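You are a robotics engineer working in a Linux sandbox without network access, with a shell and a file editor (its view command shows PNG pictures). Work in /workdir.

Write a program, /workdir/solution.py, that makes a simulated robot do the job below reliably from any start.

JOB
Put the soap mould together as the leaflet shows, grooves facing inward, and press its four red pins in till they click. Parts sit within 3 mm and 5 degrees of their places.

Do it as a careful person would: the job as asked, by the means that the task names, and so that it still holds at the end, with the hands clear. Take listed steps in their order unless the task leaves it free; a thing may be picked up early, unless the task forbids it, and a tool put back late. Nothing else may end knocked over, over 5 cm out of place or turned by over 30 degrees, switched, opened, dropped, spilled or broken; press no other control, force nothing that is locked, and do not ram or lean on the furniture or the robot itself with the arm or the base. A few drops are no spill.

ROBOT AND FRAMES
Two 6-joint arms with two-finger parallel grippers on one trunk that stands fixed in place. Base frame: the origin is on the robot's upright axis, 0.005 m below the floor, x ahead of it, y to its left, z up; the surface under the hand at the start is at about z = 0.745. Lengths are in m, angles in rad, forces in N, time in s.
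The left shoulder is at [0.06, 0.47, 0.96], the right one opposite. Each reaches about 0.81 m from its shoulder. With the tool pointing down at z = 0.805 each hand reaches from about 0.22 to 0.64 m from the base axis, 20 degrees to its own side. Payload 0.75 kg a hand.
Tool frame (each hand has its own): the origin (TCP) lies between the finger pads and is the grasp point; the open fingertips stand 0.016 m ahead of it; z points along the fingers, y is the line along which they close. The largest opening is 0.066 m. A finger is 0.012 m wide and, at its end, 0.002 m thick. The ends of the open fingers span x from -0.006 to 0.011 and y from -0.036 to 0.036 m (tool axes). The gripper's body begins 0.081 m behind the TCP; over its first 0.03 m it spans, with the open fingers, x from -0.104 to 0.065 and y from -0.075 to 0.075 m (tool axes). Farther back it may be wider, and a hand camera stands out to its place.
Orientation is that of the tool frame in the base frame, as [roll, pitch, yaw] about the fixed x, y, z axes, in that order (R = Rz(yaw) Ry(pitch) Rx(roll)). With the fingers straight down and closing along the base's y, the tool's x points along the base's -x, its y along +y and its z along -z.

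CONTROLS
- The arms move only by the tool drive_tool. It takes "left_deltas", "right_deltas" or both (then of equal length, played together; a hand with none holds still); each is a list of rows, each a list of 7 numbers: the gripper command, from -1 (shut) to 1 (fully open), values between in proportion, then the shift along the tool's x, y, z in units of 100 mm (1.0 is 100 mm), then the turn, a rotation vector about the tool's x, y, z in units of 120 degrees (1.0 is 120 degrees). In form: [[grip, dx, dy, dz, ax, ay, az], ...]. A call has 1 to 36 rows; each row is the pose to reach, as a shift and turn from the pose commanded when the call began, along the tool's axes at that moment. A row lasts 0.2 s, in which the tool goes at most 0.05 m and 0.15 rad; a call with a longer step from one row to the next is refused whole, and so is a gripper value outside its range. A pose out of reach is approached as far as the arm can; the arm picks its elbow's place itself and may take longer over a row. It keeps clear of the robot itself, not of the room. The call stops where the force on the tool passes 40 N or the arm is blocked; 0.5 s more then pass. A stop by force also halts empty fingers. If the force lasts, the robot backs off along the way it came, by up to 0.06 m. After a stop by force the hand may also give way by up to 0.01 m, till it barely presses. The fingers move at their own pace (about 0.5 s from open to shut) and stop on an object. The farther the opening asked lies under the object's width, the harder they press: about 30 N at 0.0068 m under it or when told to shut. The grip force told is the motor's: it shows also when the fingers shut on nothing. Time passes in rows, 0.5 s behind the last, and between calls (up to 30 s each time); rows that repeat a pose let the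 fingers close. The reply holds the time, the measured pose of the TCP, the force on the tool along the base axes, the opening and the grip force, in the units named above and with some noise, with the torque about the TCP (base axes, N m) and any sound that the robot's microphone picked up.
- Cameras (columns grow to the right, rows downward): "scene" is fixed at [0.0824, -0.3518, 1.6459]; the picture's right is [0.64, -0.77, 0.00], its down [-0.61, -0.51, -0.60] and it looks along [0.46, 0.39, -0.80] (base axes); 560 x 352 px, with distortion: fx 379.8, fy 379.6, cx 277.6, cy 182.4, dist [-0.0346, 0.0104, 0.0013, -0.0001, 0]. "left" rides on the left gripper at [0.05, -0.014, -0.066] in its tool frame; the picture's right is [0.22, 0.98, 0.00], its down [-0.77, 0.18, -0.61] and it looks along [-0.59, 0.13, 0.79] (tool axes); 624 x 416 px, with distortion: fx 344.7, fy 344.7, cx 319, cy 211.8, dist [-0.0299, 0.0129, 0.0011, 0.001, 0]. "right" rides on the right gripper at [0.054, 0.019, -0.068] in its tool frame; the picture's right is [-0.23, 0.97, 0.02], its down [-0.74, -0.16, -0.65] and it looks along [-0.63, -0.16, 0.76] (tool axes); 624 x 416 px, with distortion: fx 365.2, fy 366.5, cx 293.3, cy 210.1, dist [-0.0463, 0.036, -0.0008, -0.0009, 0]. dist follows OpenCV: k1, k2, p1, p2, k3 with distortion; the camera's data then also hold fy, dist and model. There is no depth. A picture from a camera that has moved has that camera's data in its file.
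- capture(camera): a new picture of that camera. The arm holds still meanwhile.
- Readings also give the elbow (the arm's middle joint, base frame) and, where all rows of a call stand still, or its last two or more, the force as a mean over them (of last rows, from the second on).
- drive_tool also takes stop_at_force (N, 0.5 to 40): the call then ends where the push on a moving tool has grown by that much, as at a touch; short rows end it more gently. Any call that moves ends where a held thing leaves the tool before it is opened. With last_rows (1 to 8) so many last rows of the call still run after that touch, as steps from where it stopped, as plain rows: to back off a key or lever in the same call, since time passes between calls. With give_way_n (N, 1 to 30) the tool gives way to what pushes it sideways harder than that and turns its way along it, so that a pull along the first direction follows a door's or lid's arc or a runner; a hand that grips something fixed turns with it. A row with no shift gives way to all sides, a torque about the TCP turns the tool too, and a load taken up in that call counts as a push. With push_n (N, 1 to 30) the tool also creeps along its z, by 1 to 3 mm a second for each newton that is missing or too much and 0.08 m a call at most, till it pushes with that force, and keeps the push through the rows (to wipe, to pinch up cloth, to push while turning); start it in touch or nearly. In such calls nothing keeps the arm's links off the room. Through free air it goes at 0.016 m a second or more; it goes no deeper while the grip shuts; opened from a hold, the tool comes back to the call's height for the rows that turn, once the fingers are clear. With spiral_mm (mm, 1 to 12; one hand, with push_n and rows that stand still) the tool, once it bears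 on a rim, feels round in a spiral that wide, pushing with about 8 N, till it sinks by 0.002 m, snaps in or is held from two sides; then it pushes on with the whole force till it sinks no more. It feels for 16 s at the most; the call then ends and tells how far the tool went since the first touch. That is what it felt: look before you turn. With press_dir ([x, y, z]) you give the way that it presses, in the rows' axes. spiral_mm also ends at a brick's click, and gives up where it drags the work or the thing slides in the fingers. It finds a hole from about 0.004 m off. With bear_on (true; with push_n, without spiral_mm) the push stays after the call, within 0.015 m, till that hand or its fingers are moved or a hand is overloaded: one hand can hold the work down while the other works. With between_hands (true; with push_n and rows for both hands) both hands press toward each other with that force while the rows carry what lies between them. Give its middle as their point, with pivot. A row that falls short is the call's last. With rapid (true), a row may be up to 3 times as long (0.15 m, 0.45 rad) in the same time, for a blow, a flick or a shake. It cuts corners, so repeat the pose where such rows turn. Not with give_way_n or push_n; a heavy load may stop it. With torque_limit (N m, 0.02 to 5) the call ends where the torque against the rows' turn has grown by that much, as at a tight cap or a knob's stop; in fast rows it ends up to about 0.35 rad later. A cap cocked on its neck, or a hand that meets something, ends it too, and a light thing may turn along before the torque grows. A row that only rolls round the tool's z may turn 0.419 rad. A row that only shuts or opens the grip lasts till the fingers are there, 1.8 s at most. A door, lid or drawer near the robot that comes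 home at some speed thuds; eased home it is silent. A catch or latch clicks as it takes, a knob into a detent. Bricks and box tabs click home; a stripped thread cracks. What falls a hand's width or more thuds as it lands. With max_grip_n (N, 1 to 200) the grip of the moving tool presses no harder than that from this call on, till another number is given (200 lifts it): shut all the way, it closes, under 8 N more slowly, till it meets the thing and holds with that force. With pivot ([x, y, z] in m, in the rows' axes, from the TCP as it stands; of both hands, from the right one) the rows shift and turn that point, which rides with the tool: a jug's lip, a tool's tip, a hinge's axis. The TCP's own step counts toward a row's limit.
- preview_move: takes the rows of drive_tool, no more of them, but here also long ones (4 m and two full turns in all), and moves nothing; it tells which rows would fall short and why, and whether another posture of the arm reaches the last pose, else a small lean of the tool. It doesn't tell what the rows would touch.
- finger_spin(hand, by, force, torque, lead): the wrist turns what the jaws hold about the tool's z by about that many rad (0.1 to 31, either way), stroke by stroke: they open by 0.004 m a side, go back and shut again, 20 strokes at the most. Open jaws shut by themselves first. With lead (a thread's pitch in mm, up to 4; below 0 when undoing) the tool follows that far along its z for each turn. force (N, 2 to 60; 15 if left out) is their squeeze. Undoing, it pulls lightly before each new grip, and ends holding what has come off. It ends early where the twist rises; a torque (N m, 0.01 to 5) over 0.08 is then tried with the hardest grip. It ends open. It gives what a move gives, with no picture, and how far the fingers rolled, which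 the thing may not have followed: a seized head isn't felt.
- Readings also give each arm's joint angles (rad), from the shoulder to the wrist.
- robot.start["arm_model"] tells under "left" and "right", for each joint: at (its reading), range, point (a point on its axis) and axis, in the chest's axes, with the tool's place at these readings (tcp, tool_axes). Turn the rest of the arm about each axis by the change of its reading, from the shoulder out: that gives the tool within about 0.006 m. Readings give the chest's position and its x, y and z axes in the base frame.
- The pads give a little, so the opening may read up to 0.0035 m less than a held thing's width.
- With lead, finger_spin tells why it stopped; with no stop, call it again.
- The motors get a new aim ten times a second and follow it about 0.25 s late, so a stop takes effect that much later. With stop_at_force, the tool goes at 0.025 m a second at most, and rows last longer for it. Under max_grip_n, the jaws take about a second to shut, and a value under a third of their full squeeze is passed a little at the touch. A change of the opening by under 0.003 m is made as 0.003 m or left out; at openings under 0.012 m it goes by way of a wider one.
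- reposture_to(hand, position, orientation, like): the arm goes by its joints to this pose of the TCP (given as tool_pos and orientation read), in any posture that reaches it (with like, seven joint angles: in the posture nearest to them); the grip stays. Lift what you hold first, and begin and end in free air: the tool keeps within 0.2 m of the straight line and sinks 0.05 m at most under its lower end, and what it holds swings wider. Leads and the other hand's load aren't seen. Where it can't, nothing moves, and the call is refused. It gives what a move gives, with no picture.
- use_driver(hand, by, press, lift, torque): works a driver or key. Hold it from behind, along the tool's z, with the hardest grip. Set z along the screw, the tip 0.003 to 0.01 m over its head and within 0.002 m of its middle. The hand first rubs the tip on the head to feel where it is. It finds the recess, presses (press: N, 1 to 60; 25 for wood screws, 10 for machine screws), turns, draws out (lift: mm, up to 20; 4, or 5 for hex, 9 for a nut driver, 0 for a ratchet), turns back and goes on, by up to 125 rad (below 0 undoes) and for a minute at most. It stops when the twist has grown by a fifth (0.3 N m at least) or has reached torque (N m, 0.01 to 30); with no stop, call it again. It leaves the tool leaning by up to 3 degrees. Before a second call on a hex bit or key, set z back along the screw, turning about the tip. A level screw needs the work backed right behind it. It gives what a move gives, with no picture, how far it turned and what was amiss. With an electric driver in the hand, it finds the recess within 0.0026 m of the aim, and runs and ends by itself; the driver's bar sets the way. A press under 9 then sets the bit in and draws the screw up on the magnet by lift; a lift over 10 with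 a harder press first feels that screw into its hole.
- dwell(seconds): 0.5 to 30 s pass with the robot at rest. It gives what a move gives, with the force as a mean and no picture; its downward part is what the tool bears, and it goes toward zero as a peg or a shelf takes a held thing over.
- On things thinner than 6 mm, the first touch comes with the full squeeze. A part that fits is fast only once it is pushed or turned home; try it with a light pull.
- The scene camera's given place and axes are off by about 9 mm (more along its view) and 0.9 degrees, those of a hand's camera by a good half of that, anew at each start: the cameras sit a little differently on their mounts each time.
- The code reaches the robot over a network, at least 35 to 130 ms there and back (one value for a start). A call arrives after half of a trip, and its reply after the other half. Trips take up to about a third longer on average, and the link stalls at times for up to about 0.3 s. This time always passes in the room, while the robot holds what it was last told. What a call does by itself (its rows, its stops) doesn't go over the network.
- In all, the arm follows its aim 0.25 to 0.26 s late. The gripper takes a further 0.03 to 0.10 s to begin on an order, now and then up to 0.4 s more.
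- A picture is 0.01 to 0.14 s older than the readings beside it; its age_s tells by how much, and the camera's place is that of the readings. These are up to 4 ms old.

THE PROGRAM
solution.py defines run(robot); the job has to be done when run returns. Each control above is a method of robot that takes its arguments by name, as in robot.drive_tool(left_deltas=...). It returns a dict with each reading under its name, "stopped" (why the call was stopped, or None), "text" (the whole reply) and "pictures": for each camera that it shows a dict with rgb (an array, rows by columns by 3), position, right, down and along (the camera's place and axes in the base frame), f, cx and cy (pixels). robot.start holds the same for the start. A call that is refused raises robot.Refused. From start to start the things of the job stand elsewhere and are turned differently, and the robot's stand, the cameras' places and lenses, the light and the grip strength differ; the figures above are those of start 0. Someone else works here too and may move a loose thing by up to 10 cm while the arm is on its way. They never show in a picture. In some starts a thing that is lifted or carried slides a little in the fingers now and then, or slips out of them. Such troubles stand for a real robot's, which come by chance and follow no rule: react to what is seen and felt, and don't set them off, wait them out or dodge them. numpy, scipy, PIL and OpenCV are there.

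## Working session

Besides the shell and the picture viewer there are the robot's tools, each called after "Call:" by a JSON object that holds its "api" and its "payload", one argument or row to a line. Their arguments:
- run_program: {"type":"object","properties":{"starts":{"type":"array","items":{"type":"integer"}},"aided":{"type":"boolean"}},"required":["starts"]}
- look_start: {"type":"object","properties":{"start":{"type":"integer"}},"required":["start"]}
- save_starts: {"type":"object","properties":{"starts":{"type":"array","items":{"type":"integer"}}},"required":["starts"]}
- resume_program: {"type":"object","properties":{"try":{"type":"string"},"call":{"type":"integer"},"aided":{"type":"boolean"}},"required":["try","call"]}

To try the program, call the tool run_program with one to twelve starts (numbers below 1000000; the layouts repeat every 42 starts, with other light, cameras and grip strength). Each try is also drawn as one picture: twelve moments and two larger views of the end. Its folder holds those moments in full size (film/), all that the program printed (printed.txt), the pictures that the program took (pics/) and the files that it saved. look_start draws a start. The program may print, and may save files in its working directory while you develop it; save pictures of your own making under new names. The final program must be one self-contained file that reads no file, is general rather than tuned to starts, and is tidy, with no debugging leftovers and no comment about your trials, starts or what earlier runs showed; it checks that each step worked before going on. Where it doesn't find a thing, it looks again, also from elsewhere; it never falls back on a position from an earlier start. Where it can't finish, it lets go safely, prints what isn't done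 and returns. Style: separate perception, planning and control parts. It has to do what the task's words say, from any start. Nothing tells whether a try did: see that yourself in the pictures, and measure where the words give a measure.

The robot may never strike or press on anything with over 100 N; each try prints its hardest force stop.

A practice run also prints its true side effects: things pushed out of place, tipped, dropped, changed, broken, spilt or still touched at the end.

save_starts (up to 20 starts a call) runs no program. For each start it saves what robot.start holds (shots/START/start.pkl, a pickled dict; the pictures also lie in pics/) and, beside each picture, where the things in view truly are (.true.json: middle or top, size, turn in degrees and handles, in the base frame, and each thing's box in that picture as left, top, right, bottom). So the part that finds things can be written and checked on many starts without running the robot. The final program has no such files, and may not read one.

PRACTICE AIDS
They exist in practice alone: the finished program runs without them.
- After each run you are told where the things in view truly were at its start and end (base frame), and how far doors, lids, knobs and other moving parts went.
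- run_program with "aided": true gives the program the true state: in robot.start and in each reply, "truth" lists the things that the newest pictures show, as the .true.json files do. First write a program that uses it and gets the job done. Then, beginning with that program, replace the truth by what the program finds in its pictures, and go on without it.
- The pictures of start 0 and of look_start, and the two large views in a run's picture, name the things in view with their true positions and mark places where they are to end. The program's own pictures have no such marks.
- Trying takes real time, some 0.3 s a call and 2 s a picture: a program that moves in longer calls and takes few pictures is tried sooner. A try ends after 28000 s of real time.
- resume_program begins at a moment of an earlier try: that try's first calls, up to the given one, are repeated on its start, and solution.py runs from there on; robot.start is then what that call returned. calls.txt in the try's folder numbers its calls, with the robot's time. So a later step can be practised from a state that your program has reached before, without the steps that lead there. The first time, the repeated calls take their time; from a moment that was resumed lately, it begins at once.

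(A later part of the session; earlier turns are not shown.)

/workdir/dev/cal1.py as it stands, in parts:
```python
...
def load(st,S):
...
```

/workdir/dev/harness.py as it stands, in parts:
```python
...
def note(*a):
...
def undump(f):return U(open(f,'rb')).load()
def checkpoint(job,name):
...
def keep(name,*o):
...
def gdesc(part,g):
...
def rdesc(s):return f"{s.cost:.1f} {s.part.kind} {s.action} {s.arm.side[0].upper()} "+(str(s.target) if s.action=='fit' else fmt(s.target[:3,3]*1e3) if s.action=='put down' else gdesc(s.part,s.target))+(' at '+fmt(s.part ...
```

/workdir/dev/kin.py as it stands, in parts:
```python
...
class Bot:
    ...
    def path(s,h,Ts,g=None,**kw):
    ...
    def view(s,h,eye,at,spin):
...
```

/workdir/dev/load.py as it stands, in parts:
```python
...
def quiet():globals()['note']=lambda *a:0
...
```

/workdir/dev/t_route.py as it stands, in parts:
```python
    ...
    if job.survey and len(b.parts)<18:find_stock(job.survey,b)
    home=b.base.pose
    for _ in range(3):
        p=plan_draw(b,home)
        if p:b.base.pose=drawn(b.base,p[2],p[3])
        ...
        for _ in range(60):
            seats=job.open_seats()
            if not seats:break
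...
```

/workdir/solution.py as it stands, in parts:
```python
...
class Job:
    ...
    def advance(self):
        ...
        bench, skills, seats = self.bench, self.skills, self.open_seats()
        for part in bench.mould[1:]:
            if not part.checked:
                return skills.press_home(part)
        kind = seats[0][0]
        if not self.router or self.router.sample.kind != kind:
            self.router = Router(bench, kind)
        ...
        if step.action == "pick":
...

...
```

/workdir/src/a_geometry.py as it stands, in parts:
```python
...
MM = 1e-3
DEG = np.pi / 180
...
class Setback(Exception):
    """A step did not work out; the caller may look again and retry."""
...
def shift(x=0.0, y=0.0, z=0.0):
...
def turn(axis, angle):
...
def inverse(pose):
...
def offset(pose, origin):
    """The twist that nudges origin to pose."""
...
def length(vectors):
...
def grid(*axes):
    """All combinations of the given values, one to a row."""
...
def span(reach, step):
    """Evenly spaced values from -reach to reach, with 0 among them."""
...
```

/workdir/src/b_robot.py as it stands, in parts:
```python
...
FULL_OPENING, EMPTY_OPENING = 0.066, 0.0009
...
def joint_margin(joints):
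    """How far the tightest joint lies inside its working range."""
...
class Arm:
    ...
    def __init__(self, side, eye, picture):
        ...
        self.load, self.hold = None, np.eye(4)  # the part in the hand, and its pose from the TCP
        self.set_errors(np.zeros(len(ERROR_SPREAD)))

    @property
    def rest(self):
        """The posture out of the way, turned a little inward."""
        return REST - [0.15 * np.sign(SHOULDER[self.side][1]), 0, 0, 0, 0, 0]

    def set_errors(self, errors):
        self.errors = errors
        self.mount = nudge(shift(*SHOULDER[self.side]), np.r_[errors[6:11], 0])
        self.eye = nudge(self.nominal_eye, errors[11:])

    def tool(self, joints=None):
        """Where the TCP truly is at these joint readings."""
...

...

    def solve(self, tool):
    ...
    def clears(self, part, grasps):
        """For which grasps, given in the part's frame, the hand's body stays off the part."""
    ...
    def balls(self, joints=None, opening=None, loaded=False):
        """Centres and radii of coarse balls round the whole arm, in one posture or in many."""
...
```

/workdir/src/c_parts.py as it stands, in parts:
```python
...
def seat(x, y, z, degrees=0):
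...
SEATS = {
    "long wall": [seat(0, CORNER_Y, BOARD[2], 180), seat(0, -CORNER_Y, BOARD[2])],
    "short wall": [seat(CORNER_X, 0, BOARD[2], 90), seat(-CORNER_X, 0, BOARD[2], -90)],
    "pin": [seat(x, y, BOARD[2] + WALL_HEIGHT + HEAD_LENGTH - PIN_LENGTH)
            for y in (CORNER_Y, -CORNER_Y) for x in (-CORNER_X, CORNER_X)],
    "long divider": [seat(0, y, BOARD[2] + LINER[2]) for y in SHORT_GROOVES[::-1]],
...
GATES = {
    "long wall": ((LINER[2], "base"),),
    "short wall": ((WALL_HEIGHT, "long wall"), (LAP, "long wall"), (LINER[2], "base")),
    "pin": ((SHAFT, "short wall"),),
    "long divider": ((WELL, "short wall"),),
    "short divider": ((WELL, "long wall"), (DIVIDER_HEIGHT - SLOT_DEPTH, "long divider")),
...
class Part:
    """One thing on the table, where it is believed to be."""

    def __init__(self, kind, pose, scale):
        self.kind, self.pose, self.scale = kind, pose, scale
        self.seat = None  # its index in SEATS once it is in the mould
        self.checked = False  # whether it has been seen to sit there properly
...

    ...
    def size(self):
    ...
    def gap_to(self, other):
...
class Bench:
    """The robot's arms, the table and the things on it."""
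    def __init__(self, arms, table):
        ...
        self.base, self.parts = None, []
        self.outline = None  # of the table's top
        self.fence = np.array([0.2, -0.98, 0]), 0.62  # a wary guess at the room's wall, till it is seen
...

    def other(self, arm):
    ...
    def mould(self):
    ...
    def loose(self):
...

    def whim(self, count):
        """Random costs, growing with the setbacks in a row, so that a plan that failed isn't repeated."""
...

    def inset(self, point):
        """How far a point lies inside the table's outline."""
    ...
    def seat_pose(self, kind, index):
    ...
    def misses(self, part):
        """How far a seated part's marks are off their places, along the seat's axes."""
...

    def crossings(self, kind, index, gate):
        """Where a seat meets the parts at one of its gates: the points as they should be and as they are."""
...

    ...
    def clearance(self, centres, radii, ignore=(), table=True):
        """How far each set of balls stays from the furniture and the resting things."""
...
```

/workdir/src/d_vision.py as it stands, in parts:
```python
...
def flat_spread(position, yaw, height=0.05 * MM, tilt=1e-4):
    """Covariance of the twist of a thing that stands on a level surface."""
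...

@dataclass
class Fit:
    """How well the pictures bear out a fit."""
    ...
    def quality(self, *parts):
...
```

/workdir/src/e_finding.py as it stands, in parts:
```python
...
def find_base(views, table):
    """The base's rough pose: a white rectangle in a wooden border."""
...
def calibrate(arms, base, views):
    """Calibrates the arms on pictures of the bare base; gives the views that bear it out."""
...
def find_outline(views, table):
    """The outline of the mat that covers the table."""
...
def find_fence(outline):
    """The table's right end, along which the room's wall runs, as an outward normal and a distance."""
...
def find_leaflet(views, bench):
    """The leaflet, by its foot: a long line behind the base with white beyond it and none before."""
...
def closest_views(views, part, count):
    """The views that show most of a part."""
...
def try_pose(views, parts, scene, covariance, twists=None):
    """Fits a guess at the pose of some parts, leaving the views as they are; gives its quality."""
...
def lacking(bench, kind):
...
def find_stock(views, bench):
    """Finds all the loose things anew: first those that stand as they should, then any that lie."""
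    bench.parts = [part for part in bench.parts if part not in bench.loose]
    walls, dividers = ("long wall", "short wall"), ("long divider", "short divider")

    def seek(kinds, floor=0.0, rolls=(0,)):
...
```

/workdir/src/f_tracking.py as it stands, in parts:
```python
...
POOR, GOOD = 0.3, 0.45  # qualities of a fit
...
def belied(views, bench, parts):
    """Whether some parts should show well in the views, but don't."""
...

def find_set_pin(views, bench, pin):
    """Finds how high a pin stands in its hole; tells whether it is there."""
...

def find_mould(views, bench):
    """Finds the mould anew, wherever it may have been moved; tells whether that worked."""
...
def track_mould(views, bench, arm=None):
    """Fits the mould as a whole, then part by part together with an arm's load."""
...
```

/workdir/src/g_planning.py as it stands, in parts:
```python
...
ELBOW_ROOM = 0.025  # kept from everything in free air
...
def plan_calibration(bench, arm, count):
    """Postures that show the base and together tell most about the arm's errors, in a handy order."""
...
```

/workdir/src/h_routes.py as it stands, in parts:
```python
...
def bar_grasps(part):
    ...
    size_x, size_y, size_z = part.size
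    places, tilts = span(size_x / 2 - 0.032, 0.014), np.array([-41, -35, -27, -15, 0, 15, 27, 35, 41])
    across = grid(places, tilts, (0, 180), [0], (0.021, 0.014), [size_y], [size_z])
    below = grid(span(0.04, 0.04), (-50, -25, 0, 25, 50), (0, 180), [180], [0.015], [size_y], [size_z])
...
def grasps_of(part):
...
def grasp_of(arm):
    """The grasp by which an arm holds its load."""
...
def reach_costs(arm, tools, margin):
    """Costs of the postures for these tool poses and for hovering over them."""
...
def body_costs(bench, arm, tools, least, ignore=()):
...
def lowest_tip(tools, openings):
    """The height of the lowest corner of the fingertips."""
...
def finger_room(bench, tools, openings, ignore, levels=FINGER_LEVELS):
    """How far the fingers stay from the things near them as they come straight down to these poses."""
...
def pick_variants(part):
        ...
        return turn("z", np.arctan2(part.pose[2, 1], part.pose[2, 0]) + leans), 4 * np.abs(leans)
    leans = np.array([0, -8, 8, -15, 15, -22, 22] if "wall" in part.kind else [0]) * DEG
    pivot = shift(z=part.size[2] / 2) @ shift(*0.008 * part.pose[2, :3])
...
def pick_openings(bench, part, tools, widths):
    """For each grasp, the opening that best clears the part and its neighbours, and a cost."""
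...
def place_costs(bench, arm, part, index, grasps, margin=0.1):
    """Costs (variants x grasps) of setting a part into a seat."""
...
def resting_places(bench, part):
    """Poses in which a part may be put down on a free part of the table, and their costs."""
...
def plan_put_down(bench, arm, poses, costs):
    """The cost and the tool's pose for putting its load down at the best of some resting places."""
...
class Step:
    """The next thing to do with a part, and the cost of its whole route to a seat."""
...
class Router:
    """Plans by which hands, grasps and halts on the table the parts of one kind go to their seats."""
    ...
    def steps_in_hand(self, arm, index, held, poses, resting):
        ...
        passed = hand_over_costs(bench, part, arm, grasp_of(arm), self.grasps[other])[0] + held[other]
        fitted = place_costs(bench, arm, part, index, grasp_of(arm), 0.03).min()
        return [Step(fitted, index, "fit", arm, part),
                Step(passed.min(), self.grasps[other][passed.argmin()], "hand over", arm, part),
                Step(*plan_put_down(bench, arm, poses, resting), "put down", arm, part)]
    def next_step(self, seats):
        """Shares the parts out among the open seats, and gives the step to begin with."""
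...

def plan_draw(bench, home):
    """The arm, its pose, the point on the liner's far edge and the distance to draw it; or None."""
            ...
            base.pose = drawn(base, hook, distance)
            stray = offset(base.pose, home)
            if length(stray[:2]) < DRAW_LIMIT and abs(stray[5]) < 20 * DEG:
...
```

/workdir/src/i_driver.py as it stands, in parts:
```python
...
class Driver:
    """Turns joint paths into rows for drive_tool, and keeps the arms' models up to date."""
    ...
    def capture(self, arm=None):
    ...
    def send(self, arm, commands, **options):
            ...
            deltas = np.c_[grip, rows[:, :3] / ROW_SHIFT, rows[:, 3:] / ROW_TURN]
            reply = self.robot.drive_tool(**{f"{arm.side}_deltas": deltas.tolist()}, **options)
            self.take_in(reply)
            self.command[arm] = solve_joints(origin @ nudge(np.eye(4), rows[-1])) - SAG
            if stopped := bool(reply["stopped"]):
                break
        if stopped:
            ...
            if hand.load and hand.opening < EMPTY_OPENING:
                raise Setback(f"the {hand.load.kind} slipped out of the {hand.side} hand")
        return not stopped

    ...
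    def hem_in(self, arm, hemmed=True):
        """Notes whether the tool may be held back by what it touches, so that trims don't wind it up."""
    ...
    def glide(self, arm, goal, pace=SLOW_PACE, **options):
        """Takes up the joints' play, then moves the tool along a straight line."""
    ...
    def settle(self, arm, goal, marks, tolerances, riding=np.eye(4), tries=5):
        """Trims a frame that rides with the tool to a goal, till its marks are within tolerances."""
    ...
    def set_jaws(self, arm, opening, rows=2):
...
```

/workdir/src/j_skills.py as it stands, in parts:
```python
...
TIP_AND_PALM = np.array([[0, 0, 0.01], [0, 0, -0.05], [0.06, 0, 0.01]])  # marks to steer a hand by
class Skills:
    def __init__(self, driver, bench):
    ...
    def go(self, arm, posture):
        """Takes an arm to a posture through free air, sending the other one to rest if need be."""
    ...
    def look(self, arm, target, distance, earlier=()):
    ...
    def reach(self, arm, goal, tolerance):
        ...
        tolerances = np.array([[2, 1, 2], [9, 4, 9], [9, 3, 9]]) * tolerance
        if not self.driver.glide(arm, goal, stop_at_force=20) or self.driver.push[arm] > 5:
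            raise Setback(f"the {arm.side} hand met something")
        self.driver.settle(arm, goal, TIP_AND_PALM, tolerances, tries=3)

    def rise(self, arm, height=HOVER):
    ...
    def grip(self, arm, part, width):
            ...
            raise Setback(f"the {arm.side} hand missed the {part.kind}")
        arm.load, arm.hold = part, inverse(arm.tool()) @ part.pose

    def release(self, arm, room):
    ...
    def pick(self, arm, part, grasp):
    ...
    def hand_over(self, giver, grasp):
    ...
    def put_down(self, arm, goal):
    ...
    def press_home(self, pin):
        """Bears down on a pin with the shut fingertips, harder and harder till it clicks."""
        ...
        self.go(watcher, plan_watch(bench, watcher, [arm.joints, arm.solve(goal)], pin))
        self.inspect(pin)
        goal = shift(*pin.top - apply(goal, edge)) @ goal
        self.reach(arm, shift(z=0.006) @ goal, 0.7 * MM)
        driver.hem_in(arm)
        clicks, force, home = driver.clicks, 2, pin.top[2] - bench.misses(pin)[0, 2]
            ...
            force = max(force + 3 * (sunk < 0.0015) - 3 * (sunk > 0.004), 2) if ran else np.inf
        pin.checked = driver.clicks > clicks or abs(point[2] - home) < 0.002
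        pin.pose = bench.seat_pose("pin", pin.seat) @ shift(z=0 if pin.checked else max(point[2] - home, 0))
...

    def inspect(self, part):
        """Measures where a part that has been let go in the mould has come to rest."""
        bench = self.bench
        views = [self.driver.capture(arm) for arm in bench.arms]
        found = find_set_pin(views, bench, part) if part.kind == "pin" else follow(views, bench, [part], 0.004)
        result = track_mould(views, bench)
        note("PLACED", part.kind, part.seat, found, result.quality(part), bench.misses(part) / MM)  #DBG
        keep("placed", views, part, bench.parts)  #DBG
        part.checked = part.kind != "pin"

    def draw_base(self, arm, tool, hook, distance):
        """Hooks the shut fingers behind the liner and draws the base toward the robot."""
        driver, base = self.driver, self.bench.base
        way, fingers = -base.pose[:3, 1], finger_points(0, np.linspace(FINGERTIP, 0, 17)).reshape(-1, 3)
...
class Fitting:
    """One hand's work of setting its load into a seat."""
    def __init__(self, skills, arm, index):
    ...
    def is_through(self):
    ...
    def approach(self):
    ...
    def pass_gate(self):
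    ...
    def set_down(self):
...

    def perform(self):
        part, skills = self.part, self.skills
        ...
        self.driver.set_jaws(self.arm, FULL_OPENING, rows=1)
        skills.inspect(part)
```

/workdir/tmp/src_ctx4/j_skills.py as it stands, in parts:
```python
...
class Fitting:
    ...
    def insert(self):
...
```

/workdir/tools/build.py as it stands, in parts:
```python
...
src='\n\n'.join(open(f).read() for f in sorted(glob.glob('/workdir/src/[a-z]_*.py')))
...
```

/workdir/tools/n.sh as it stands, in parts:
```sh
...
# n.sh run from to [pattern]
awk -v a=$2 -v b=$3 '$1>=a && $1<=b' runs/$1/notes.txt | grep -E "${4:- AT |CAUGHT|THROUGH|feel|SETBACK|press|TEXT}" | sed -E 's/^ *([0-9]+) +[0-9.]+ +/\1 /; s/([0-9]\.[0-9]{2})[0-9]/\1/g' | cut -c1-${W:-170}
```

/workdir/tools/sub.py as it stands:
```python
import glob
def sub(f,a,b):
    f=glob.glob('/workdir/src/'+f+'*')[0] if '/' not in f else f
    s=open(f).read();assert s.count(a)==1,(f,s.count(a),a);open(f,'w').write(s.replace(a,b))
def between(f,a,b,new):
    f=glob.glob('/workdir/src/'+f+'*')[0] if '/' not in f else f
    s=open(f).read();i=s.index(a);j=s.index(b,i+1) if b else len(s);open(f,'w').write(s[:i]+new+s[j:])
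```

View /workdir/tmp/a.png

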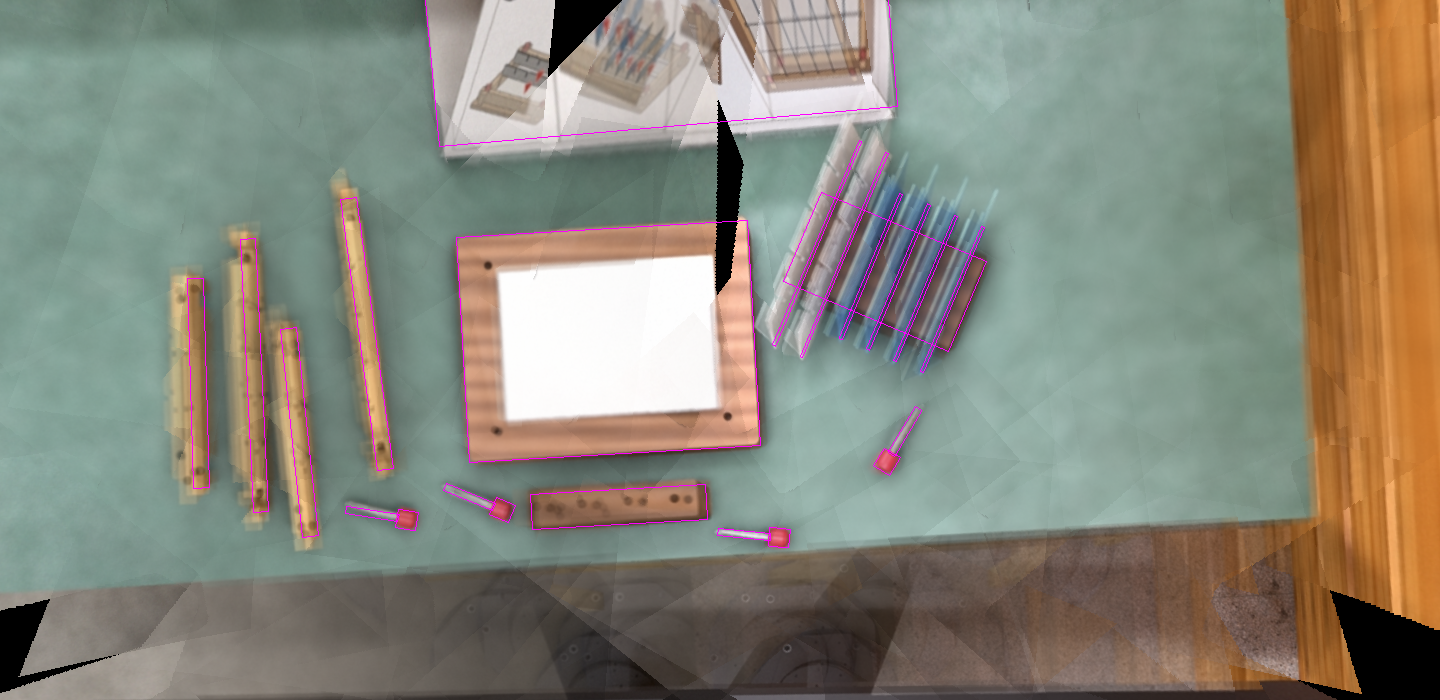

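```bash
cd /workdir && export OPENBLAS_NUM_THREADS=1 && cat > tmp/e.py <<'E'
import sys;sys.path.insert(0,'dev')
from load import *
quiet()
job=undump('runs/020_start14/found.pkl');b=bench=job.bench
arm=b.arms[1]
for p in [p for p in b.parts if p.kind=='long divider']:
    g=grasps_of(p);g=g[arm.clears(p,g.poses)]
    tools=p.pose@g.poses
    m0=joint_margin(arm.solve(tools));m1=joint_margin(arm.solve(shift(z=.09)@tools))
    r=reach_costs(arm,tools,.1);bc=body_costs(b,arm,tools,.005);po=pick_openings(b,p,tools,g.widths)[1]
    print(np.isfinite(r).sum(),np.isfinite(bc).sum(),np.isfinite(po).sum(),np.isfinite(r+bc).sum(),np.isfinite(r+po).sum())
    for k in np.argsort(-np.minimum(m0,m1))[:6]:print(harness.gdesc(p,g[k]),m0[k].round(2),m1[k].round(2),bc[k],po[k],finger_room(b,tools[k:k+1],g.widths[k:k+1]+.007,[p]), lowest_tip(tools[k],.011)-b.table)
    print(p.pose, b.table)
E
python tmp/e.py
```

```text
70 426 470 69 70
x84 z23 t35u 0.22 0.36 0.0 0.0 [0.01] 0.02839832037599377
x84 z23 t35d 0.22 0.36 0.0 0.0 [0.01] 0.02839832037599377
x84 z23 t27d 0.21 0.34 0.0 0.0 [0.01] 0.029113403147090433
x84 z23 t27u 0.21 0.34 0.0 0.0 [0.01] 0.029113403147090433
x84 z23 t41d 0.21 0.36 0.0 0.0 [0.01] 0.027905604310297316
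x84 z23 t41u 0.21 0.36 0.0 0.0 [0.01] 0.027905604310297316
[[-0.92 -0.39 -0.    0.61]
 [ 0.39 -0.92  0.   -0.12]
 [-0.01  0.    1.    0.75]
 [ 0.    0.    0.    1.  ]] 0.7378142578088559
0 431 470 0 0
x84 z23 t35d 0.08 0.21 0.0 0.0 [0.01] 0.02815005490380651
x84 z23 t35u 0.08 0.21 0.0 0.0 [0.01] 0.02815005490380651
x84 z23 t41u 0.08 0.22 0.11275745729172269 0.0 [0.01] 0.027658091276900776
x84 z23 t41d 0.08 0.22 0.0 0.0 [0.01] 0.027658091276900776
x84 z16 t35u 0.07 0.2 0.0 0.0 [0.01] 0.02115025506552959
x84 z16 t35d 0.07 0.2 0.0 0.0 [0.01] 0.02115025506552959
[[-0.92 -0.39 -0.01  0.62]
 [ 0.39 -0.92  0.   -0.1 ]
 [-0.01 -0.    1.    0.75]
 [ 0.    0.    0.    1.  ]] 0.7378142578088559
```

```bash
cd /workdir && for r in runs/020* runs/022*; do echo $r; grep -E "PLACED|THROUGH" $r/notes.txt | sed -E 's/^ *([0-9]+) +[0-9.]+ +/\1 /; s/THROUGH .* attempt/T/' | cut -c1-110 | tr '\n' ';' ; echo; done
```

```text
runs/020_start0
259 T 3;266 PLACED long wall 0 0.656 [-0.6 -0.7 -0.1 -0.6 -0.2 0.0 -0.6 -0.4 -0.0];332 T 1;361 PLACED long wall 1 0.653 [0.6 -0.5 0.3 0.6 0.2 0.6 0.6 -0.5 0.4];394 T 0;415 T 0;457 T 1;485 PLACED short wall 1 0.720 [0.1 -0.1 0.1 0.1 -0.8 -0.2 0.2 0.9 -0.1];540 T 0;608 T 1;
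runs/020_start10
118 T 0;138 PLACED long wall 0 0.710 [0.2 -0.0 0.1 0.2 0.1 0.2 0.2 0.1 0.1];219 T 2;233 PLACED long wall 1 0.662 [0.6 -0.1 0.5 0.6 -0.1 0.5 0.6 0.1 0.5];270 T 0;289 T 0;303 T 0;315 PLACED short wall 1 0.748 [-0.4 -0.6 0.2 -0.4 -0.5 0.4 -0.4 0.3 0.3];352 T 0;390 T 0;444 T 2;473 PLACED short wall 0 0.696 [0.4 -1.4 0.4 0.4 -1.9 0.3 0.4 -1.8 0.3];504 T 0;537 T 0;598 T 1;
runs/020_start12
121 T 0;138 PLACED long wall 0 0.640 [0.2 -0.6 -0.7 0.2 0.2 -0.0 0.1 -0.6 -0.3];167 T 0;180 PLACED long wall 1 0.636 [-0.4 -0.2 -0.4 -0.4 -0.6 0.3 -0.5 -0.5 -0.0];212 T 0;226 T 0;234 T 0;253 PLACED short wall 1 0.724 [0.1 -1.4 0.0 0.1 -1.4 -0.1 0.1 0.1 -0.0];298 T 0;307 T 0;367 T 2;378 PLACED short wall 0 0.672 [0.6 -0.2 0.1 0.6 -1.0 -0.6 0.8 -0.3 -0.2];437 T 0;464 T 0;591 T 4;
runs/020_start13
157 T 1;184 PLACED long wall 0 0.574 [2.0 0.0 -0.1 2.0 -0.2 -0.4 2.0 -0.6 -0.3];215 T 0;295 T 2;311 PLACED long wall 1 0.613 [0.3 0.2 0.5 0.3 -0.1 0.4 0.4 0.0 0.5];360 T 0;
runs/020_start14
155 T 0;174 PLACED long wall 0 0.701 [0.6 -1.6 0.1 0.6 -0.8 0.1 0.6 -1.1 0.1];231 T 1;242 PLACED long wall 1 0.710 [0.3 -0.2 0.1 0.3 0.3 0.3 0.3 -0.8 0.2];292 T 0;314 T 0;376 T 3;392 PLACED short wall 1 0.706 [-0.3 -0.3 0.0 -0.3 0.1 0.3 -0.3 0.1 0.1];440 T 0;499 T 1;933 T 0;1155 T 4;1196 T 1;1225 PLACED short wall 0 0.631 [-1.0 0.4 0.9 -1.0 -0.2 0.5 -0.9 1.1 0.7];1253 T 0;1326 T 1;
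runs/020_start2
170 T 2;184 PLACED long wall 0 0.641 [0.9 0.0 0.0 0.9 -0.5 0.0 0.9 -0.1 0.0];225 T 0;236 PLACED long wall 1 0.677 [0.5 -0.8 0.5 0.5 0.0 0.3 0.6 -0.3 0.4];269 T 0;286 T 0;309 T 0;321 PLACED short wall 1 0.716 [-0.4 -0.7 0.0 -0.4 0.2 0.5 -0.5 -0.1 0.3];430 T 0;443 T 0;452 T 0;479 PLACED short wall 0 0.706 [0.0 0.3 0.4 0.0 0.1 -0.0 0.1 1.6 0.2];522 T 0;591 T 1;
runs/020_start3
238 T 2;255 PLACED long wall 0 0.704 [-0.5 0.4 0.3 -0.5 0.3 0.1 -0.4 0.1 0.2];284 T 0;309 PLACED long wall 1 0.706 [0.6 0.0 0.3 0.6 -0.1 0.5 0.6 0.1 0.4];354 T 0;484 T 2;534 T 1;555 PLACED short wall 1 0.741 [-0.9 -0.5 -0.2 -0.9 -0.6 0.3 -1.0 -0.7 0.0];661 T 1;675 T 0;750 T 4;771 PLACED short wall 0 0.716 [0.8 0.2 -0.1 0.8 -0.7 -0.5 0.9 -0.4 -0.3];801 T 0;835 T 1;
runs/020_start4
133 T 0;154 PLACED long wall 0 0.614 [-0.1 -1.3 -0.6 -0.1 -1.8 0.3 -0.2 -1.9 -0.1];196 T 0;224 PLACED long wall 1 0.707 [-0.4 -1.5 -0.1 -0.4 -1.4 -0.6 -0.4 -1.3 -0.4];274 T 0;314 T 0;335 T 0;346 PLACED short wall 1 0.700 [-0.2 0.1 -0.0 -0.2 0.1 0.1 -0.3 0.4 0.1];
runs/020_start5
167 T 0;177 PLACED long wall 0 0.566 [-0.1 -0.1 0.1 -0.1 0.6 0.5 -0.2 -0.1 0.3];
runs/020_start7
106 T 0;135 PLACED long wall 0 0.665 [0.1 0.7 0.2 0.1 0.6 -0.2 0.2 0.2 0.0];161 T 0;183 PLACED long wall 1 0.643 [0.9 -1.0 0.4 0.9 0.4 0.8 0.8 -0.5 0.6];213 T 0;222 T 0;232 T 0;257 PLACED short wall 1 0.746 [-0.4 0.1 0.6 -0.4 -0.3 0.9 -0.5 0.1 0.8];288 T 0;311 T 0;329 T 0;357 PLACED short wall 0 0.696 [-0.5 0.3 1.5 -0.5 -0.0 0.7 -0.3 -1.4 1.1];389 T 0;405 T 0;
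runs/020_start8
112 T 0;141 PLACED long wall 0 0.663 [-0.8 0.4 0.1 -0.8 0.0 -0.2 -0.8 -0.2 -0.0];171 T 0;183 PLACED long wall 1 0.698 [-0.8 -0.6 -0.2 -0.8 -0.8 -0.4 -0.8 -0.7 -0.3];215 T 0;303 T 2;313 T 0;338 PLACED short wall 1 0.729 [-0.4 -0.2 0.6 -0.4 -0.6 0.1 -0.3 0.0 0.3];425 T 1;453 T 0;489 T 1;498 PLACED short wall 0 0.664 [0.4 -0.2 0.2 0.4 -0.3 0.1 0.4 0.2 0.1];530 T 0;604 T 1;
runs/020_start9
149 T 1;168 PLACED long wall 0 0.663 [-0.7 -0.0 -0.6 -0.7 -0.5 -0.3 -0.7 -0.5 -0.4];215 T 0;237 PLACED long wall 1 0.642 [-0.3 -1.2 0.3 -0.3 -0.3 0.3 -0.3 -0.4 0.3];265 T 0;279 T 0;306 T 1;324 PLACED short wall 1 0.754 [0.1 -0.6 0.0 0.1 -0.4 0.3 0.1 -1.0 0.1];386 T 0;558 T 3;605 T 1;630 PLACED short wall 0 0.667 [0.2 -0.5 -0.2 0.2 -0.4 -0.4 0.3 -0.7 -0.3];666 T 0;694 T 0;
runs/022_start10
507 T 0;520 PLACED pin 2 True 0.653 [-0.4 -0.4 8.5 0.4 -0.7 8.5];525 PLACED pin 2 True 0.726 [-0.5 0.1 8.2 -0.0 -0.6 8.2];575 T 0;586 PLACED pin 3 True 0.694 [-0.9 0.0 26.1 -0.9 0.4 26.1];591 PLACED pin 3 True 0.676 [-0.5 0.0 25.5 -0.9 0.2 25.5];659 T 0;672 PLACED pin 1 True 0.711 [0.0 0.1 8.7 0.3 0.3 8.7];677 PLACED pin 1 True 0.735 [0.1 0.3 8.4 0.2 0.6 8.4];
```

```bash
cd /workdir && cp -r src tmp/src_ctx6 && cat > tmp/e.py <<'E'
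exec(open('tools/sub.py').read())
sub('h_','''    places, tilts = span(size_x / 2 - 0.032, 0.014), np.array([-41, -35, -27, -15, 0, 15, 27, 35, 41])
''','''    places = span(size_x / 2 - (0.032 if "wall" in part.kind else 0.014), 0.014)
    tilts = -41, -35, -27, -15, 0, 15, 27, 35, 41
''')
sub('h_','''[0, -8, 8, -15, 15, -22, 22] if "wall" in part.kind else [0]) * DEG''','''[0, -8, 8, -15, 15, -22, 22] if "wall" in part.kind else [0, -4, 4, -8, 8]) * DEG''')
sub('h_','''        fitted = place_costs(bench, arm, part, index, grasp_of(arm), 0.03).min()
        return [Step(fitted, index, "fit", arm, part),
                Step(passed.min(), self''','''        fitted = place_costs(bench, arm, part, index, grasp_of(arm), 0.03).min()
        return [Step(fitted + 2 * arm.failures ** 2, index, "fit", arm, part),
                Step(passed.min() + arm.failures ** 2, self''')
sub('b_','''        self.set_errors(np.zeros''','''        self.failures = 0  # setbacks with the present grasp
        self.set_errors(np.zeros''')
between('f_','def find_set_pin','def find_mould','''def find_seated(views, bench, part):
    """Finds how a part lies in its seat, which may be some way up or askew; gives the fit's quality."""
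    if part.kind == "pin":
        ways = shift(z=np.arange(0, 0.05, 0.008))
    else:
        first, second = grid(*[[0] + [height * MM for height, _ in GATES[part.kind]]] * 2).T
        ways = shift(z=(first + second) / 2) @ turn("y", (first - second) / part.size[0])
    twists, finds = grid(span(0.003, 0.001), span(0.003, 0.001), span(0.004, 0.001), [0], [0], [0]), []
    for part.pose in (part.pose, *bench.seat_pose(part.kind, part.seat) @ ways):
        covariance = flat_spread(1 * MM, 0.01, 2 * MM, 0.015)
        finds.append((try_pose(views, [part], bench.parts, covariance, twists) - 0.04 * bool(finds), part.pose))
    quality, part.pose = max(finds, key=lambda find: find[0])
    note("  seated", part.kind, part.seat, np.array([q for q, _ in finds]) * 100)  #DBG
    return quality


def review_mould(views, bench):
    """Checks the parts in the mould, and looks for any in the seats whose turn it is."""
    for part in bench.mould[:0:-1]:
        if bench.is_free(part) and (not part.checked or belied(views, bench, [part]) or not bench.sits(part)):
            bench.parts.remove(part)
    for kind, index in bench.due_seats:
        part = Part(kind, bench.seat_pose(kind, index), bench.base.scale)
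        part.seat = index
        if find_seated(views, bench, part) > GOOD:
            bench.parts = [other for other in bench.parts if other.seat is not None
                           or other.kind != kind or part.gap_to(other) > 0] + [part]
            bench.judge(part)


''')
sub('c_','''    def whim(self, count):''','''    @property
    def open_seats(self):
        taken = [(part.kind, part.seat) for part in self.parts if part.checked]
        return [(kind, k) for kind in SEATS for k in range(len(SEATS[kind])) if (kind, k) not in taken]

    @property
    def due_seats(self):
        """The open seats whose turn it is."""
        return [seat for seat in self.open_seats if seat[0] == self.open_seats[0][0]]

    def whim(self, count):''')
sub('c_','''    def crossings(self''','''    def sits(self, part):
        """Whether a seated part is as near its place as it has to be; a pin may still stand proud."""
        bare = part.kind == "long wall" and self.is_free(part)
        limits = 1.6 if bare else 2.6, 2.6, np.inf if part.kind == "pin" else 2.2
        return (np.abs(self.misses(part)) / MM < limits).all()

    def is_free(self, part):
        """Whether a seated part could be taken out again."""
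        return not any(mate == part.kind for other in self.mould[1:] for _, mate in GATES[other.kind])

    def judge(self, part):
        """Counts a part that has been measured in its seat as done, as yet to be pressed, or as loose."""
        part.checked = self.sits(part) and part.kind != "pin"
        part.seat = part.seat if self.sits(part) else None

    def crossings(self''')
E
python tmp/e.py; sed -n 1,112p src/a_geometry.py | grep -E "^(def|class|import|from|[A-Z_, ]+ =)"; cat tools/build.py
```

```text
import itertools
from dataclasses import dataclass
import cv2
import numpy as np
from scipy.optimize import least_squares, linear_sum_assignment
from scipy.spatial.transform import Rotation
MM = 1e-3
DEG = np.pi / 180
SIDES = ("left", "right")
class Setback(Exception):
def frame(rotation=np.eye(3), position=(0, 0, 0)):
def shift(x=0.0, y=0.0, z=0.0):
def turn(axis, angle):
def inverse(pose):
def apply(pose, points):
def nudge(pose, twist):
def offset(pose, origin):
def length(vectors):
def unit(vectors):
def grid(*axes):
def span(reach, step):
def yaw_of(pose):
def box_distance(points, low, high):
def box_entry(origin, rays, low, high):
"""build.py final | [resume=ck.pkl] [action=file.py]"""
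import sys,glob,re
src='\n\n'.join(open(f).read() for f in sorted(glob.glob('/workdir/src/[a-z]_*.py')))
if 'final' in sys.argv:
    src=''.join(l for l in src.splitlines(True) if '#DBG' not in l)
else:
    o=dict(a.split('=') for a in sys.argv[1:]);o={k:glob.glob('/workdir/'+v)[0] for k,v in o.items()};print(o)
    src+=f'''

import sys;sys.path.insert(0,'/workdir/dev');import harness
from harness import note,checkpoint,keep
cv2.setNumThreads(1)
_run=run
def run(robot):harness.main(robot,globals(),_run,**{o!r})
'''
compile(src,'solution.py','exec')
open('/workdir/solution.py','w').write(src);print(len(src.splitlines()),'lines')
```

```bash
cd /workdir && cat > tmp/e.py <<'E'
exec(open('tools/sub.py').read())
between('f_','def review_mould','def find_mould','''def review_mould(views, bench):
    """Checks the parts in the mould, and looks for any more in the seats whose turn it is."""
    for part in bench.mould[:0:-1]:
        pose = part.pose
        if find_seated(views, bench, part) > GOOD:
            bench.judge(part)
            continue
        part.pose = pose
        if not part.checked or bench.is_free(part) and belied(views, bench, [part]):
            bench.parts.remove(part)
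    for kind, index in bench.open_seats:
        part = Part(kind, bench.seat_pose(kind, index), bench.base.scale, index)
        vacant = all((other.kind, other.seat) != (kind, index) for other in bench.parts)
        if vacant and (kind, index) in bench.due_seats and find_seated(views, bench, part) > GOOD:
            doubles = [other for other in bench.parts if other.kind == kind and part.gap_to(other) < 0]
            if all(other in bench.loose for other in doubles):
                bench.parts = [other for other in bench.parts if other not in doubles] + [part]
                bench.judge(part)


''')
between('c_','    def is_free','    def crossings','''    def is_free(self, part):
        """Whether a seated part could be taken out again."""
        covered = any(mate == part.kind for other in self.mould[1:] for _, mate in GATES[other.kind])
        return not covered and part.kind != "pin"

    def judge(self, part):
        """Counts a part that has been measured in its seat as done, as yet to be pressed, or as loose."""
        note("PLACED", part.kind, part.seat, self.sits(part), self.misses(part) / MM)  #DBG
        if part.kind == "pin":
            part.checked = self.misses(part)[0, 2] < (2.5 if part.checked else 1.0) * MM
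        else:
            part.checked = self.sits(part) or not self.is_free(part)
            part.seat = part.seat if part.checked else None

''')
sub('c_','''        """Whether a seated part is as near its place as it has to be; a pin may still stand proud."""
        bare = part.kind == "long wall" and self.is_free(part)
        limits = 1.6 if bare else 2.6, 2.6, np.inf if part.kind == "pin" else 2.2
        return (np.abs(self.misses(part)) / MM < limits).all()
''','''        """Whether a seated part is as near its place as it has to be."""
        bare = part.kind == "long wall" and self.is_free(part)
        return (np.abs(self.misses(part)) / MM < (1.6 if bare else 2.6, 2.6, 2.2)).all()
''')
sub('c_','''    def __init__(self, kind, pose, scale):
        self.kind, self.pose, self.scale = kind, pose, scale
        self.seat = None  #''','''    def __init__(self, kind, pose, scale, seat=None):
        self.kind, self.pose, self.scale = kind, pose, scale
        self.seat = seat  #''')
# loose parts that stand on the base are kept by find_stock unless the views belie them
sub('e_','''    bench.parts = [part for part in bench.parts if part not in bench.loose]
''','''    bench.parts = [part for part in bench.parts if part not in bench.loose]
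    review_mould(views, bench)
''')
sub('f_','''    twists, finds = grid(span(0.003, 0.001), span(0.003, 0.001), span(0.004, 0.001), [0], [0], [0]), []
''','''    twists = grid(span(0.003, 0.001), span(0.003, 0.001), span(0.004, 0.001), [0], [0], [0])
    views, finds = closest_views(views, part, 4) or views, []
''')
sub('j_','''        if not self.driver.glide(arm, goal, stop_at_force=20) or self.driver.push[arm] > 5:
            raise Setback(f"the {arm.side} hand met something")
        self.driver.settle(arm, goal, TIP_AND_PALM, tolerances, tries=3)
''','''        ran, touching = self.driver.glide(arm, goal, stop_at_force=20), self.driver.push[arm] > 5
        if not ran or touching and length(offset(arm.tool(), goal)[:3]) > 0.004:
            raise Setback(f"the {arm.side} hand met something")
        self.driver.hem_in(arm, touching)
        self.driver.settle(arm, goal, TIP_AND_PALM, tolerances, tries=3)
''')
sub('j_','''        arm.load, arm.hold = part, inverse(arm.tool()) @ part.pose
''','''        arm.load, arm.hold, arm.failures = part, inverse(arm.tool()) @ part.pose, 0
''')
sub('j_','abs(point[2] - home) < 0.002','abs(point[2] - home) < 0.0035')
sub('j_','''        self.inspect(pin)
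''','''        self.inspect(pin)
        if pin.checked:
            return
''')
between('j_','    def inspect','    def draw_base','''    def inspect(self, part):
        """Measures where a part that has been let go in the mould has come to rest."""
        bench = self.bench
        views = [self.driver.capture(arm) for arm in bench.arms]
        found = find_seated(views, bench, part) > POOR
        keep("placed", views, part, bench.parts)  #DBG
        if found:
            track_mould(views, bench)
            bench.judge(part)
        if not found or part.seat is None:
            raise Setback(f"the {part.kind} does not sit in its place")

''')
between('j_','    def perform','        skills.inspect(part)','''    def let_go(self):
        part = self.part
        self.skills.release(self.arm, 0.026 if part.kind == "long wall" else 0.014)
        part.pose, part.seat = part.pose @ inverse(self.variant), self.index
        self.skills.rise(self.arm)

    def perform(self):
        part, first = self.part, self.gate
        self.approach()
        checkpoint(self.skills.job, "over")  #DBG
        try:
            for self.gate in GATES[part.kind]:
                self.pass_gate()
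            self.set_down()
        finally:
            self.gate = first
            if self.arm.load and self.is_through():  # to lift it now could carry other parts along
                self.let_go()
        if part.kind != "pin":
            self.driver.set_jaws(self.arm, FULL_OPENING, rows=1)
''')
sub('j_','        skills.inspect(part)','            self.skills.inspect(part)')
sub('i_','''            reply = self.robot.drive_tool(**{f"{arm.side}_deltas": deltas.tolist()}, **options)
''','''            try:
                reply = self.robot.drive_tool(**{f"{arm.side}_deltas": deltas.tolist()}, **options)
            except self.robot.Refused as refusal:
                raise Setback(f"the {arm.side} arm refused a move") from refusal
''')
sub('i_','''                raise Setback(f"the {hand.load.kind} slipped out of the {hand.side} hand")
''','''                lost, hand.load = hand.load, None
                raise Setback(f"the {lost.kind} slipped out of the {hand.side} hand", lost)
''')
E
python tmp/e.py; grep -n -A3 "class Setback" src/a_geometry.py; tail -28 src/j_skills.py
```

```text
22:class Setback(Exception):
23-    """A step did not work out; the caller may look again and retry."""
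24-
25-
        if self.part.kind == "pin":
            return self.lower(0.012)
        self.line_up(1.0 * MM, leeway=1.0, slack=1 if "long" in self.part.kind else 2.5)
        if self.heights().min() > 0.004:
            raise Setback(f"the {self.part.kind} does not go down")
        self.lower(self.heights().mean() - self.heights().min())

    def let_go(self):
        part = self.part
        self.skills.release(self.arm, 0.026 if part.kind == "long wall" else 0.014)
        part.pose, part.seat = part.pose @ inverse(self.variant), self.index
        self.skills.rise(self.arm)

    def perform(self):
        part, first = self.part, self.gate
        self.approach()
        checkpoint(self.skills.job, "over")  #DBG
        try:
            for self.gate in GATES[part.kind]:
                self.pass_gate()
            self.set_down()
        finally:
            self.gate = first
            if self.arm.load and self.is_through():  # to lift it now could carry other parts along
                self.let_go()
        if part.kind != "pin":
            self.driver.set_jaws(self.arm, FULL_OPENING, rows=1)
            self.skills.inspect(part)
```

```bash
cd /workdir && cat > tmp/e.py <<'E'
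exec(open('tools/sub.py').read())
sub('i_','''                lost, hand.load = hand.load, None
                raise Setback(f"the {lost.kind} slipped out of the {hand.side} hand", lost)
''','''                raise Setback(f"the {hand.load.kind} slipped out of the {hand.side} hand")
''')
E
python tmp/e.py; cat > src/k_job.py <<'E'
# ==================================================================================================
# The job
# ==================================================================================================

NOMINAL_TABLE = 0.745
MOST_STEPS, MOST_SETBACKS = 150, 8  # in all, and in a row
MOST_SETBACKS = 4  #DBG
SURVEYS = (((0.28, 0.02), (0.34, 0.24), (0.56, 0.22), (0.47, 0.35), (0.6, 0.44), (0.38, 0.46)),
           ((0.36, 0.08), (0.22, 0.16), (0.26, 0.38), (0.5, 0.56), (0.7, 0.5), (0.68, 0.3), (0.45, 0.2)))


class Job:
    def __init__(self, robot):
        self.driver = Driver(robot)
        self.bench = Bench(self.driver.arms, NOMINAL_TABLE)
        self.skills = Skills(self.driver, self.bench)
        self.skills.job = self  #DBG
        self.router = None
        self.agenda = [self.get_bearings, self.take_stock, self.draw_base_near]  # to do before going on
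        self.reviewed = False  # whether the mould has been looked over since it was last touched

    def locate_base(self):
        bench, views = self.bench, [self.driver.capture()]
        for arm in bench.arms:
            self.skills.go(arm, arm.rest)
        base = None if bench.setbacks else find_base(views + [self.driver.capture()], bench.table)
        for x, y in np.roll([(0.46, 0.06), (0.46, -0.06), (0.46, 0.2), (0.46, -0.2), (0.36, 0.01)],
                            -bench.setbacks, 0):
            if base is None:
                arm = bench.arms[int(y < 0)]
                base = find_base([self.skills.look(arm, np.array([x, y, bench.table]), 0.42)], bench.table)
                self.skills.go(arm, arm.rest)
        if base is None:
            raise Setback("the mould's base is not to be seen")
        bench.base = base

    def get_bearings(self):
        """Finds the base, and calibrates both arms on it."""
        bench, views = self.bench, []
        for arm in bench.arms:
            arm.set_errors(0 * arm.errors)
        self.locate_base()
        for arm in bench.arms:
            for posture in plan_calibration(bench, arm, 11):
                self.skills.go(arm, posture)
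                views.append(self.driver.capture(arm))
            self.skills.go(arm, arm.rest)
        views = calibrate(bench.arms, bench.base, views)
        if min(sum(view.arm is arm for view in views) for arm in bench.arms) < 8 - bench.setbacks:
            raise Setback("the pictures of the base disagree")
        bench.table, bench.home = bench.base.pose[2, 3], bench.base.pose
        bench.parts = [bench.base, find_leaflet(views + [self.driver.capture()], bench)]

    def look_at_mould(self, count=2):
        """Finds the mould anew in at least so many views, and gives them."""
        bench, views = self.bench, []
        for distance, arm in itertools.product((0.3, 0.36, 0.44), bench.arms):
            if not arm.load:
                views.append(self.skills.look(arm, bench.base.middle, distance, views))
                if len(views) >= count and find_mould(views, bench):
                    return views
        raise Setback("the mould is not to be found")

    def take_stock(self, views=()):
        """Looks over the table for the loose things, and again from elsewhere if any are lacking."""
        bench, views = self.bench, list(views)
        for targets in SURVEYS:
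            for arm, sign in zip(bench.arms, (1, -1)):
                for target in np.c_[np.multiply(targets, [1, sign]), [bench.table] * len(targets)]:
                    if bench.outline is None or bench.inset(target) > -0.03:
                        views.append(self.skills.look(arm, target, 0.35))
                self.skills.go(arm, arm.rest)
            keep("stock", views, bench)  #DBG
            bench.outline = find_outline(views, bench.table)
            bench.fence = find_fence(bench.outline)
            find_stock(views, bench)
            note("STOCK", len(bench.parts), [kind for kind in SEATS if lacking(bench, kind)])  #DBG
            sure = all(part.quality > GOOD for part in bench.loose)
            if sure and not any(lacking(bench, kind) for kind in (*SEATS, "block")):
                break

    def draw_base_near(self):
        for _ in range(3):
            if plan := plan_draw(self.bench):
                self.skills.draw_base(*plan)
                self.look_at_mould()

    def review(self):
        views = self.look_at_mould(4)
        keep("review", views, self.bench)  #DBG
        review_mould(views, self.bench)
        self.reviewed = True

    def recover(self):
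        """Gets the hands clear after a setback, and looks at things anew."""
        bench = self.bench
        self.get_clear()
        views = self.look_at_mould()
        if any(arm.load for arm in bench.arms):
            review_mould(views, bench)
        else:
            self.take_stock(views)

    def get_clear(self):
        bench = self.bench
        for arm in bench.arms:
            if arm.load and arm.opening < EMPTY_OPENING:
                bench.parts.remove(arm.load)
                arm.load = None
        for arm in bench.arms:
            if bench.clearance(*arm.balls(loaded=True)) < ELBOW_ROOM / 2:
                self.skills.rise(arm)

    def advance(self):
        """Takes the next step toward filling one of the seats whose turn it is."""
        bench, skills, self.reviewed = self.bench, self.skills, False
        for part in bench.mould[1:]:
            if not part.checked:
                return skills.press_home(part)
        kinds, indices = zip(*bench.due_seats)
        if not self.router or self.router.sample.kind != kinds[0]:
            self.router = Router(bench, kinds[0])
        step = self.router.next_step(indices)
        note("ROUTE", harness.rdesc(step))  #DBG
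        if step.action == "pick":
            skills.pick(step.arm, step.part, step.target)
        elif step.action == "hand over":
            skills.hand_over(step.arm, step.target)
        elif step.action == "put down":
            skills.put_down(step.arm, step.target)
        else:
            Fitting(skills, step.arm, step.target).perform()

    def work(self):
        bench, fewest = self.bench, len(self.bench.open_seats)
        for _ in range(MOST_STEPS):
            if bench.setbacks >= MOST_SETBACKS or self.reviewed and not bench.open_seats:
                break
            try:
                if self.agenda:
                    self.agenda[0]()
                    self.agenda.pop(0)
                elif bench.open_seats:
                    self.advance()
                else:
                    self.review()
                checkpoint(self, f"step{14 - len(bench.open_seats)}")  #DBG
            except Setback as setback:
                print(f"Setback: {setback}.")
                note("SETBACK", setback)  #DBG
                bench.setbacks += 1
                for arm in bench.arms:
                    arm.failures += 1
                if bench.parts and self.recover not in self.agenda:
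                    self.agenda.insert(0, self.recover)
                checkpoint(self, "setback")  #DBG
            if len(bench.open_seats) < fewest:
                bench.setbacks, fewest = 0, len(bench.open_seats)
        self.finish()

    def finish(self):
        """Lays down what is still held, takes the hands away and tells how the job stands."""
        bench = self.bench
        with suppress(Setback):
            self.get_clear()
        for arm in bench.arms:
            with suppress(Setback):
                if arm.load:
                    self.skills.put_down(arm, plan_lay_aside(bench, arm))
            with suppress(Setback):
                self.skills.go(arm, arm.rest)
        undone = [kind for kind, _ in bench.open_seats]
        undone += [part.kind for part in bench.parts if part.checked and not bench.sits(part)]
        for kind in SEATS:
            if kind in undone:
                print(f"Not done: {undone.count(kind)} of the {kind}s are not in place.")
        if not undone:
            print("The mould is put together and its pins are pressed home.")
        note("FINISH", undone)  #DBG


def run(robot):
    Job(robot).work()
E
cat > tmp/e.py <<'E'
exec(open('tools/sub.py').read())
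sub('a_','import itertools\n','import itertools\nfrom contextlib import suppress\n')
sub('h_','def plan_draw(bench, home):','def plan_draw(bench):')
sub('h_','offset(base.pose, home)','offset(base.pose, bench.home)')
sub('c_','''        self.outline = None''','''        self.home = None  # the base's pose at the start
        self.outline = None''')
sub('h_','''@dataclass
class Step:''','''def plan_lay_aside(bench, arm):
    """The tool's pose for putting down a load that is not wanted now."""
    cost, tool = plan_put_down(bench, arm, *resting_places(bench, arm.load))
    if not np.isfinite(cost):
        raise Setback(f"there is no room to put the {arm.load.kind} down")
    return tool


@dataclass
class Step:''')
sub('k_','''        for part in bench.mould[1:]:
            if not part.checked:
                return skills.press_home(part)
        kinds, indices = zip(*bench.due_seats)
''','''        kinds, indices = zip(*bench.due_seats)
        for arm in bench.arms:
            if arm.load and arm.load.kind != kinds[0]:
                return skills.put_down(arm, plan_lay_aside(bench, arm))
        for part in bench.mould[1:]:
            if not part.checked and not any(arm.load for arm in bench.arms):
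                return skills.press_home(part)
''')
E
python tmp/e.py; grep -n "room(bench, arm" src/*.py; grep -n "def room" src/*.py; grep " cal " runs/020*/notes.txt | awk 'NR%3==0' | cut -c1-80; python -m pyflakes --version
```

```text
src/g_planning.py:151:    postures = postures[room(bench, arm, postures) > 0.05]
src/g_planning.py:20:def rooms(bench, arm, joints):
runs/020_start0/notes.txt:  53   90.3 cal 22 22 22 0.853 1.001
runs/020_start10/notes.txt:  52   81.4 cal 22 22 22 0.850 1.011
runs/020_start12/notes.txt:  52   88.9 cal 22 22 22 0.775 0.972
runs/020_start13/notes.txt:  52   98.0 cal 22 22 22 1.037 1.035
runs/020_start14/notes.txt:  54   93.3 cal 22 22 22 1.341 1.014
runs/020_start2/notes.txt:  52   83.3 cal 22 22 22 0.782 1.023
runs/020_start3/notes.txt:  52   82.6 cal 22 22 22 0.925 1.012
runs/020_start4/notes.txt:  52   82.1 cal 22 22 22 1.028 0.983
runs/020_start5/notes.txt:  52   90.7 cal 22 22 22 0.740 1.024
runs/020_start7/notes.txt:  52   86.9 cal 22 22 22 0.825 1.026
runs/020_start8/notes.txt:  53  101.2 cal 22 22 22 1.052 0.975
runs/020_start9/notes.txt:  52   91.5 cal 22 22 22 0.955 0.975
python3.13: No module named pyflakes
```

```bash
cd /workdir && sed -i 's/postures\[room(bench, arm, postures) > 0.05\]/postures[rooms(bench, arm, postures).min(1) > 0.05]/' src/g_planning.py && cat >> tools/build.py <<'E'
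import ast,builtins,dis,types
tree=ast.parse(src);g={}
if 'final' in sys.argv:exec(compile(src,'s','exec'),g)
else:exec(compile(src.split('\nimport sys;')[0],'s','exec'),g);g.update(dict.fromkeys('note checkpoint keep harness _run sys'.split()))
def walk(c):
    for i in dis.get_instructions(c):
        if i.opname=='LOAD_GLOBAL' and i.argval not in g and not hasattr(builtins,i.argval):print('UNDEFINED',i.argval,c.co_name)
    for k in c.co_consts:
        if isinstance(k,types.CodeType):walk(k)
walk(compile(src,'s','exec'))
N=list(ast.walk(tree))
defined={n.attr for n in N if isinstance(n,ast.Attribute) and isinstance(n.ctx,ast.Store)}|{n.name for n in N if isinstance(n,ast.FunctionDef)}|{n.target.id for n in N if isinstance(n,ast.AnnAssign)}|{'softness'}
for n in N:
    if isinstance(n,ast.Attribute) and ast.unparse(n.value).split('.')[-1] in('self','bench','driver','skills','arm','part','pin','view','step') and n.attr not in defined:print('NO ATTR',ast.unparse(n),n.lineno)
used={n.id for n in N if isinstance(n,ast.Name) and isinstance(n.ctx,ast.Load)}|{n.attr for n in N if isinstance(n,ast.Attribute) and isinstance(n.ctx,ast.Load)}
un=[k for k in list(g)+list(defined) if k not in used and not k.startswith('_') and k not in('run','sys')]
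if un:print('UNUSED',sorted(set(un)))
E
python tools/build.py final; python tools/build.py; export OPENBLAS_NUM_THREADS=1; sed -i 's/job.open_seats()/job.bench.open_seats/; s/plan_draw(b,home)/plan_draw(b)/; s/^    home=b.base.pose/    b.home=b.base.pose/' dev/t_route.py dev/why.py; echo "Arm.failures=0" >> dev/load.py; python dev/t_route.py runs/020_start14/ck_0111_survey.pkl
```

```text
2636 lines
{}
2689 lines
start14 18 66s | lw 3L0 0L1| sw 0L1 3L0| pp 1L0 1R3 1R1 7L2| ld 7R>0 10R>1| sd 6R>3 6R>2 6R>0 6R>1
```

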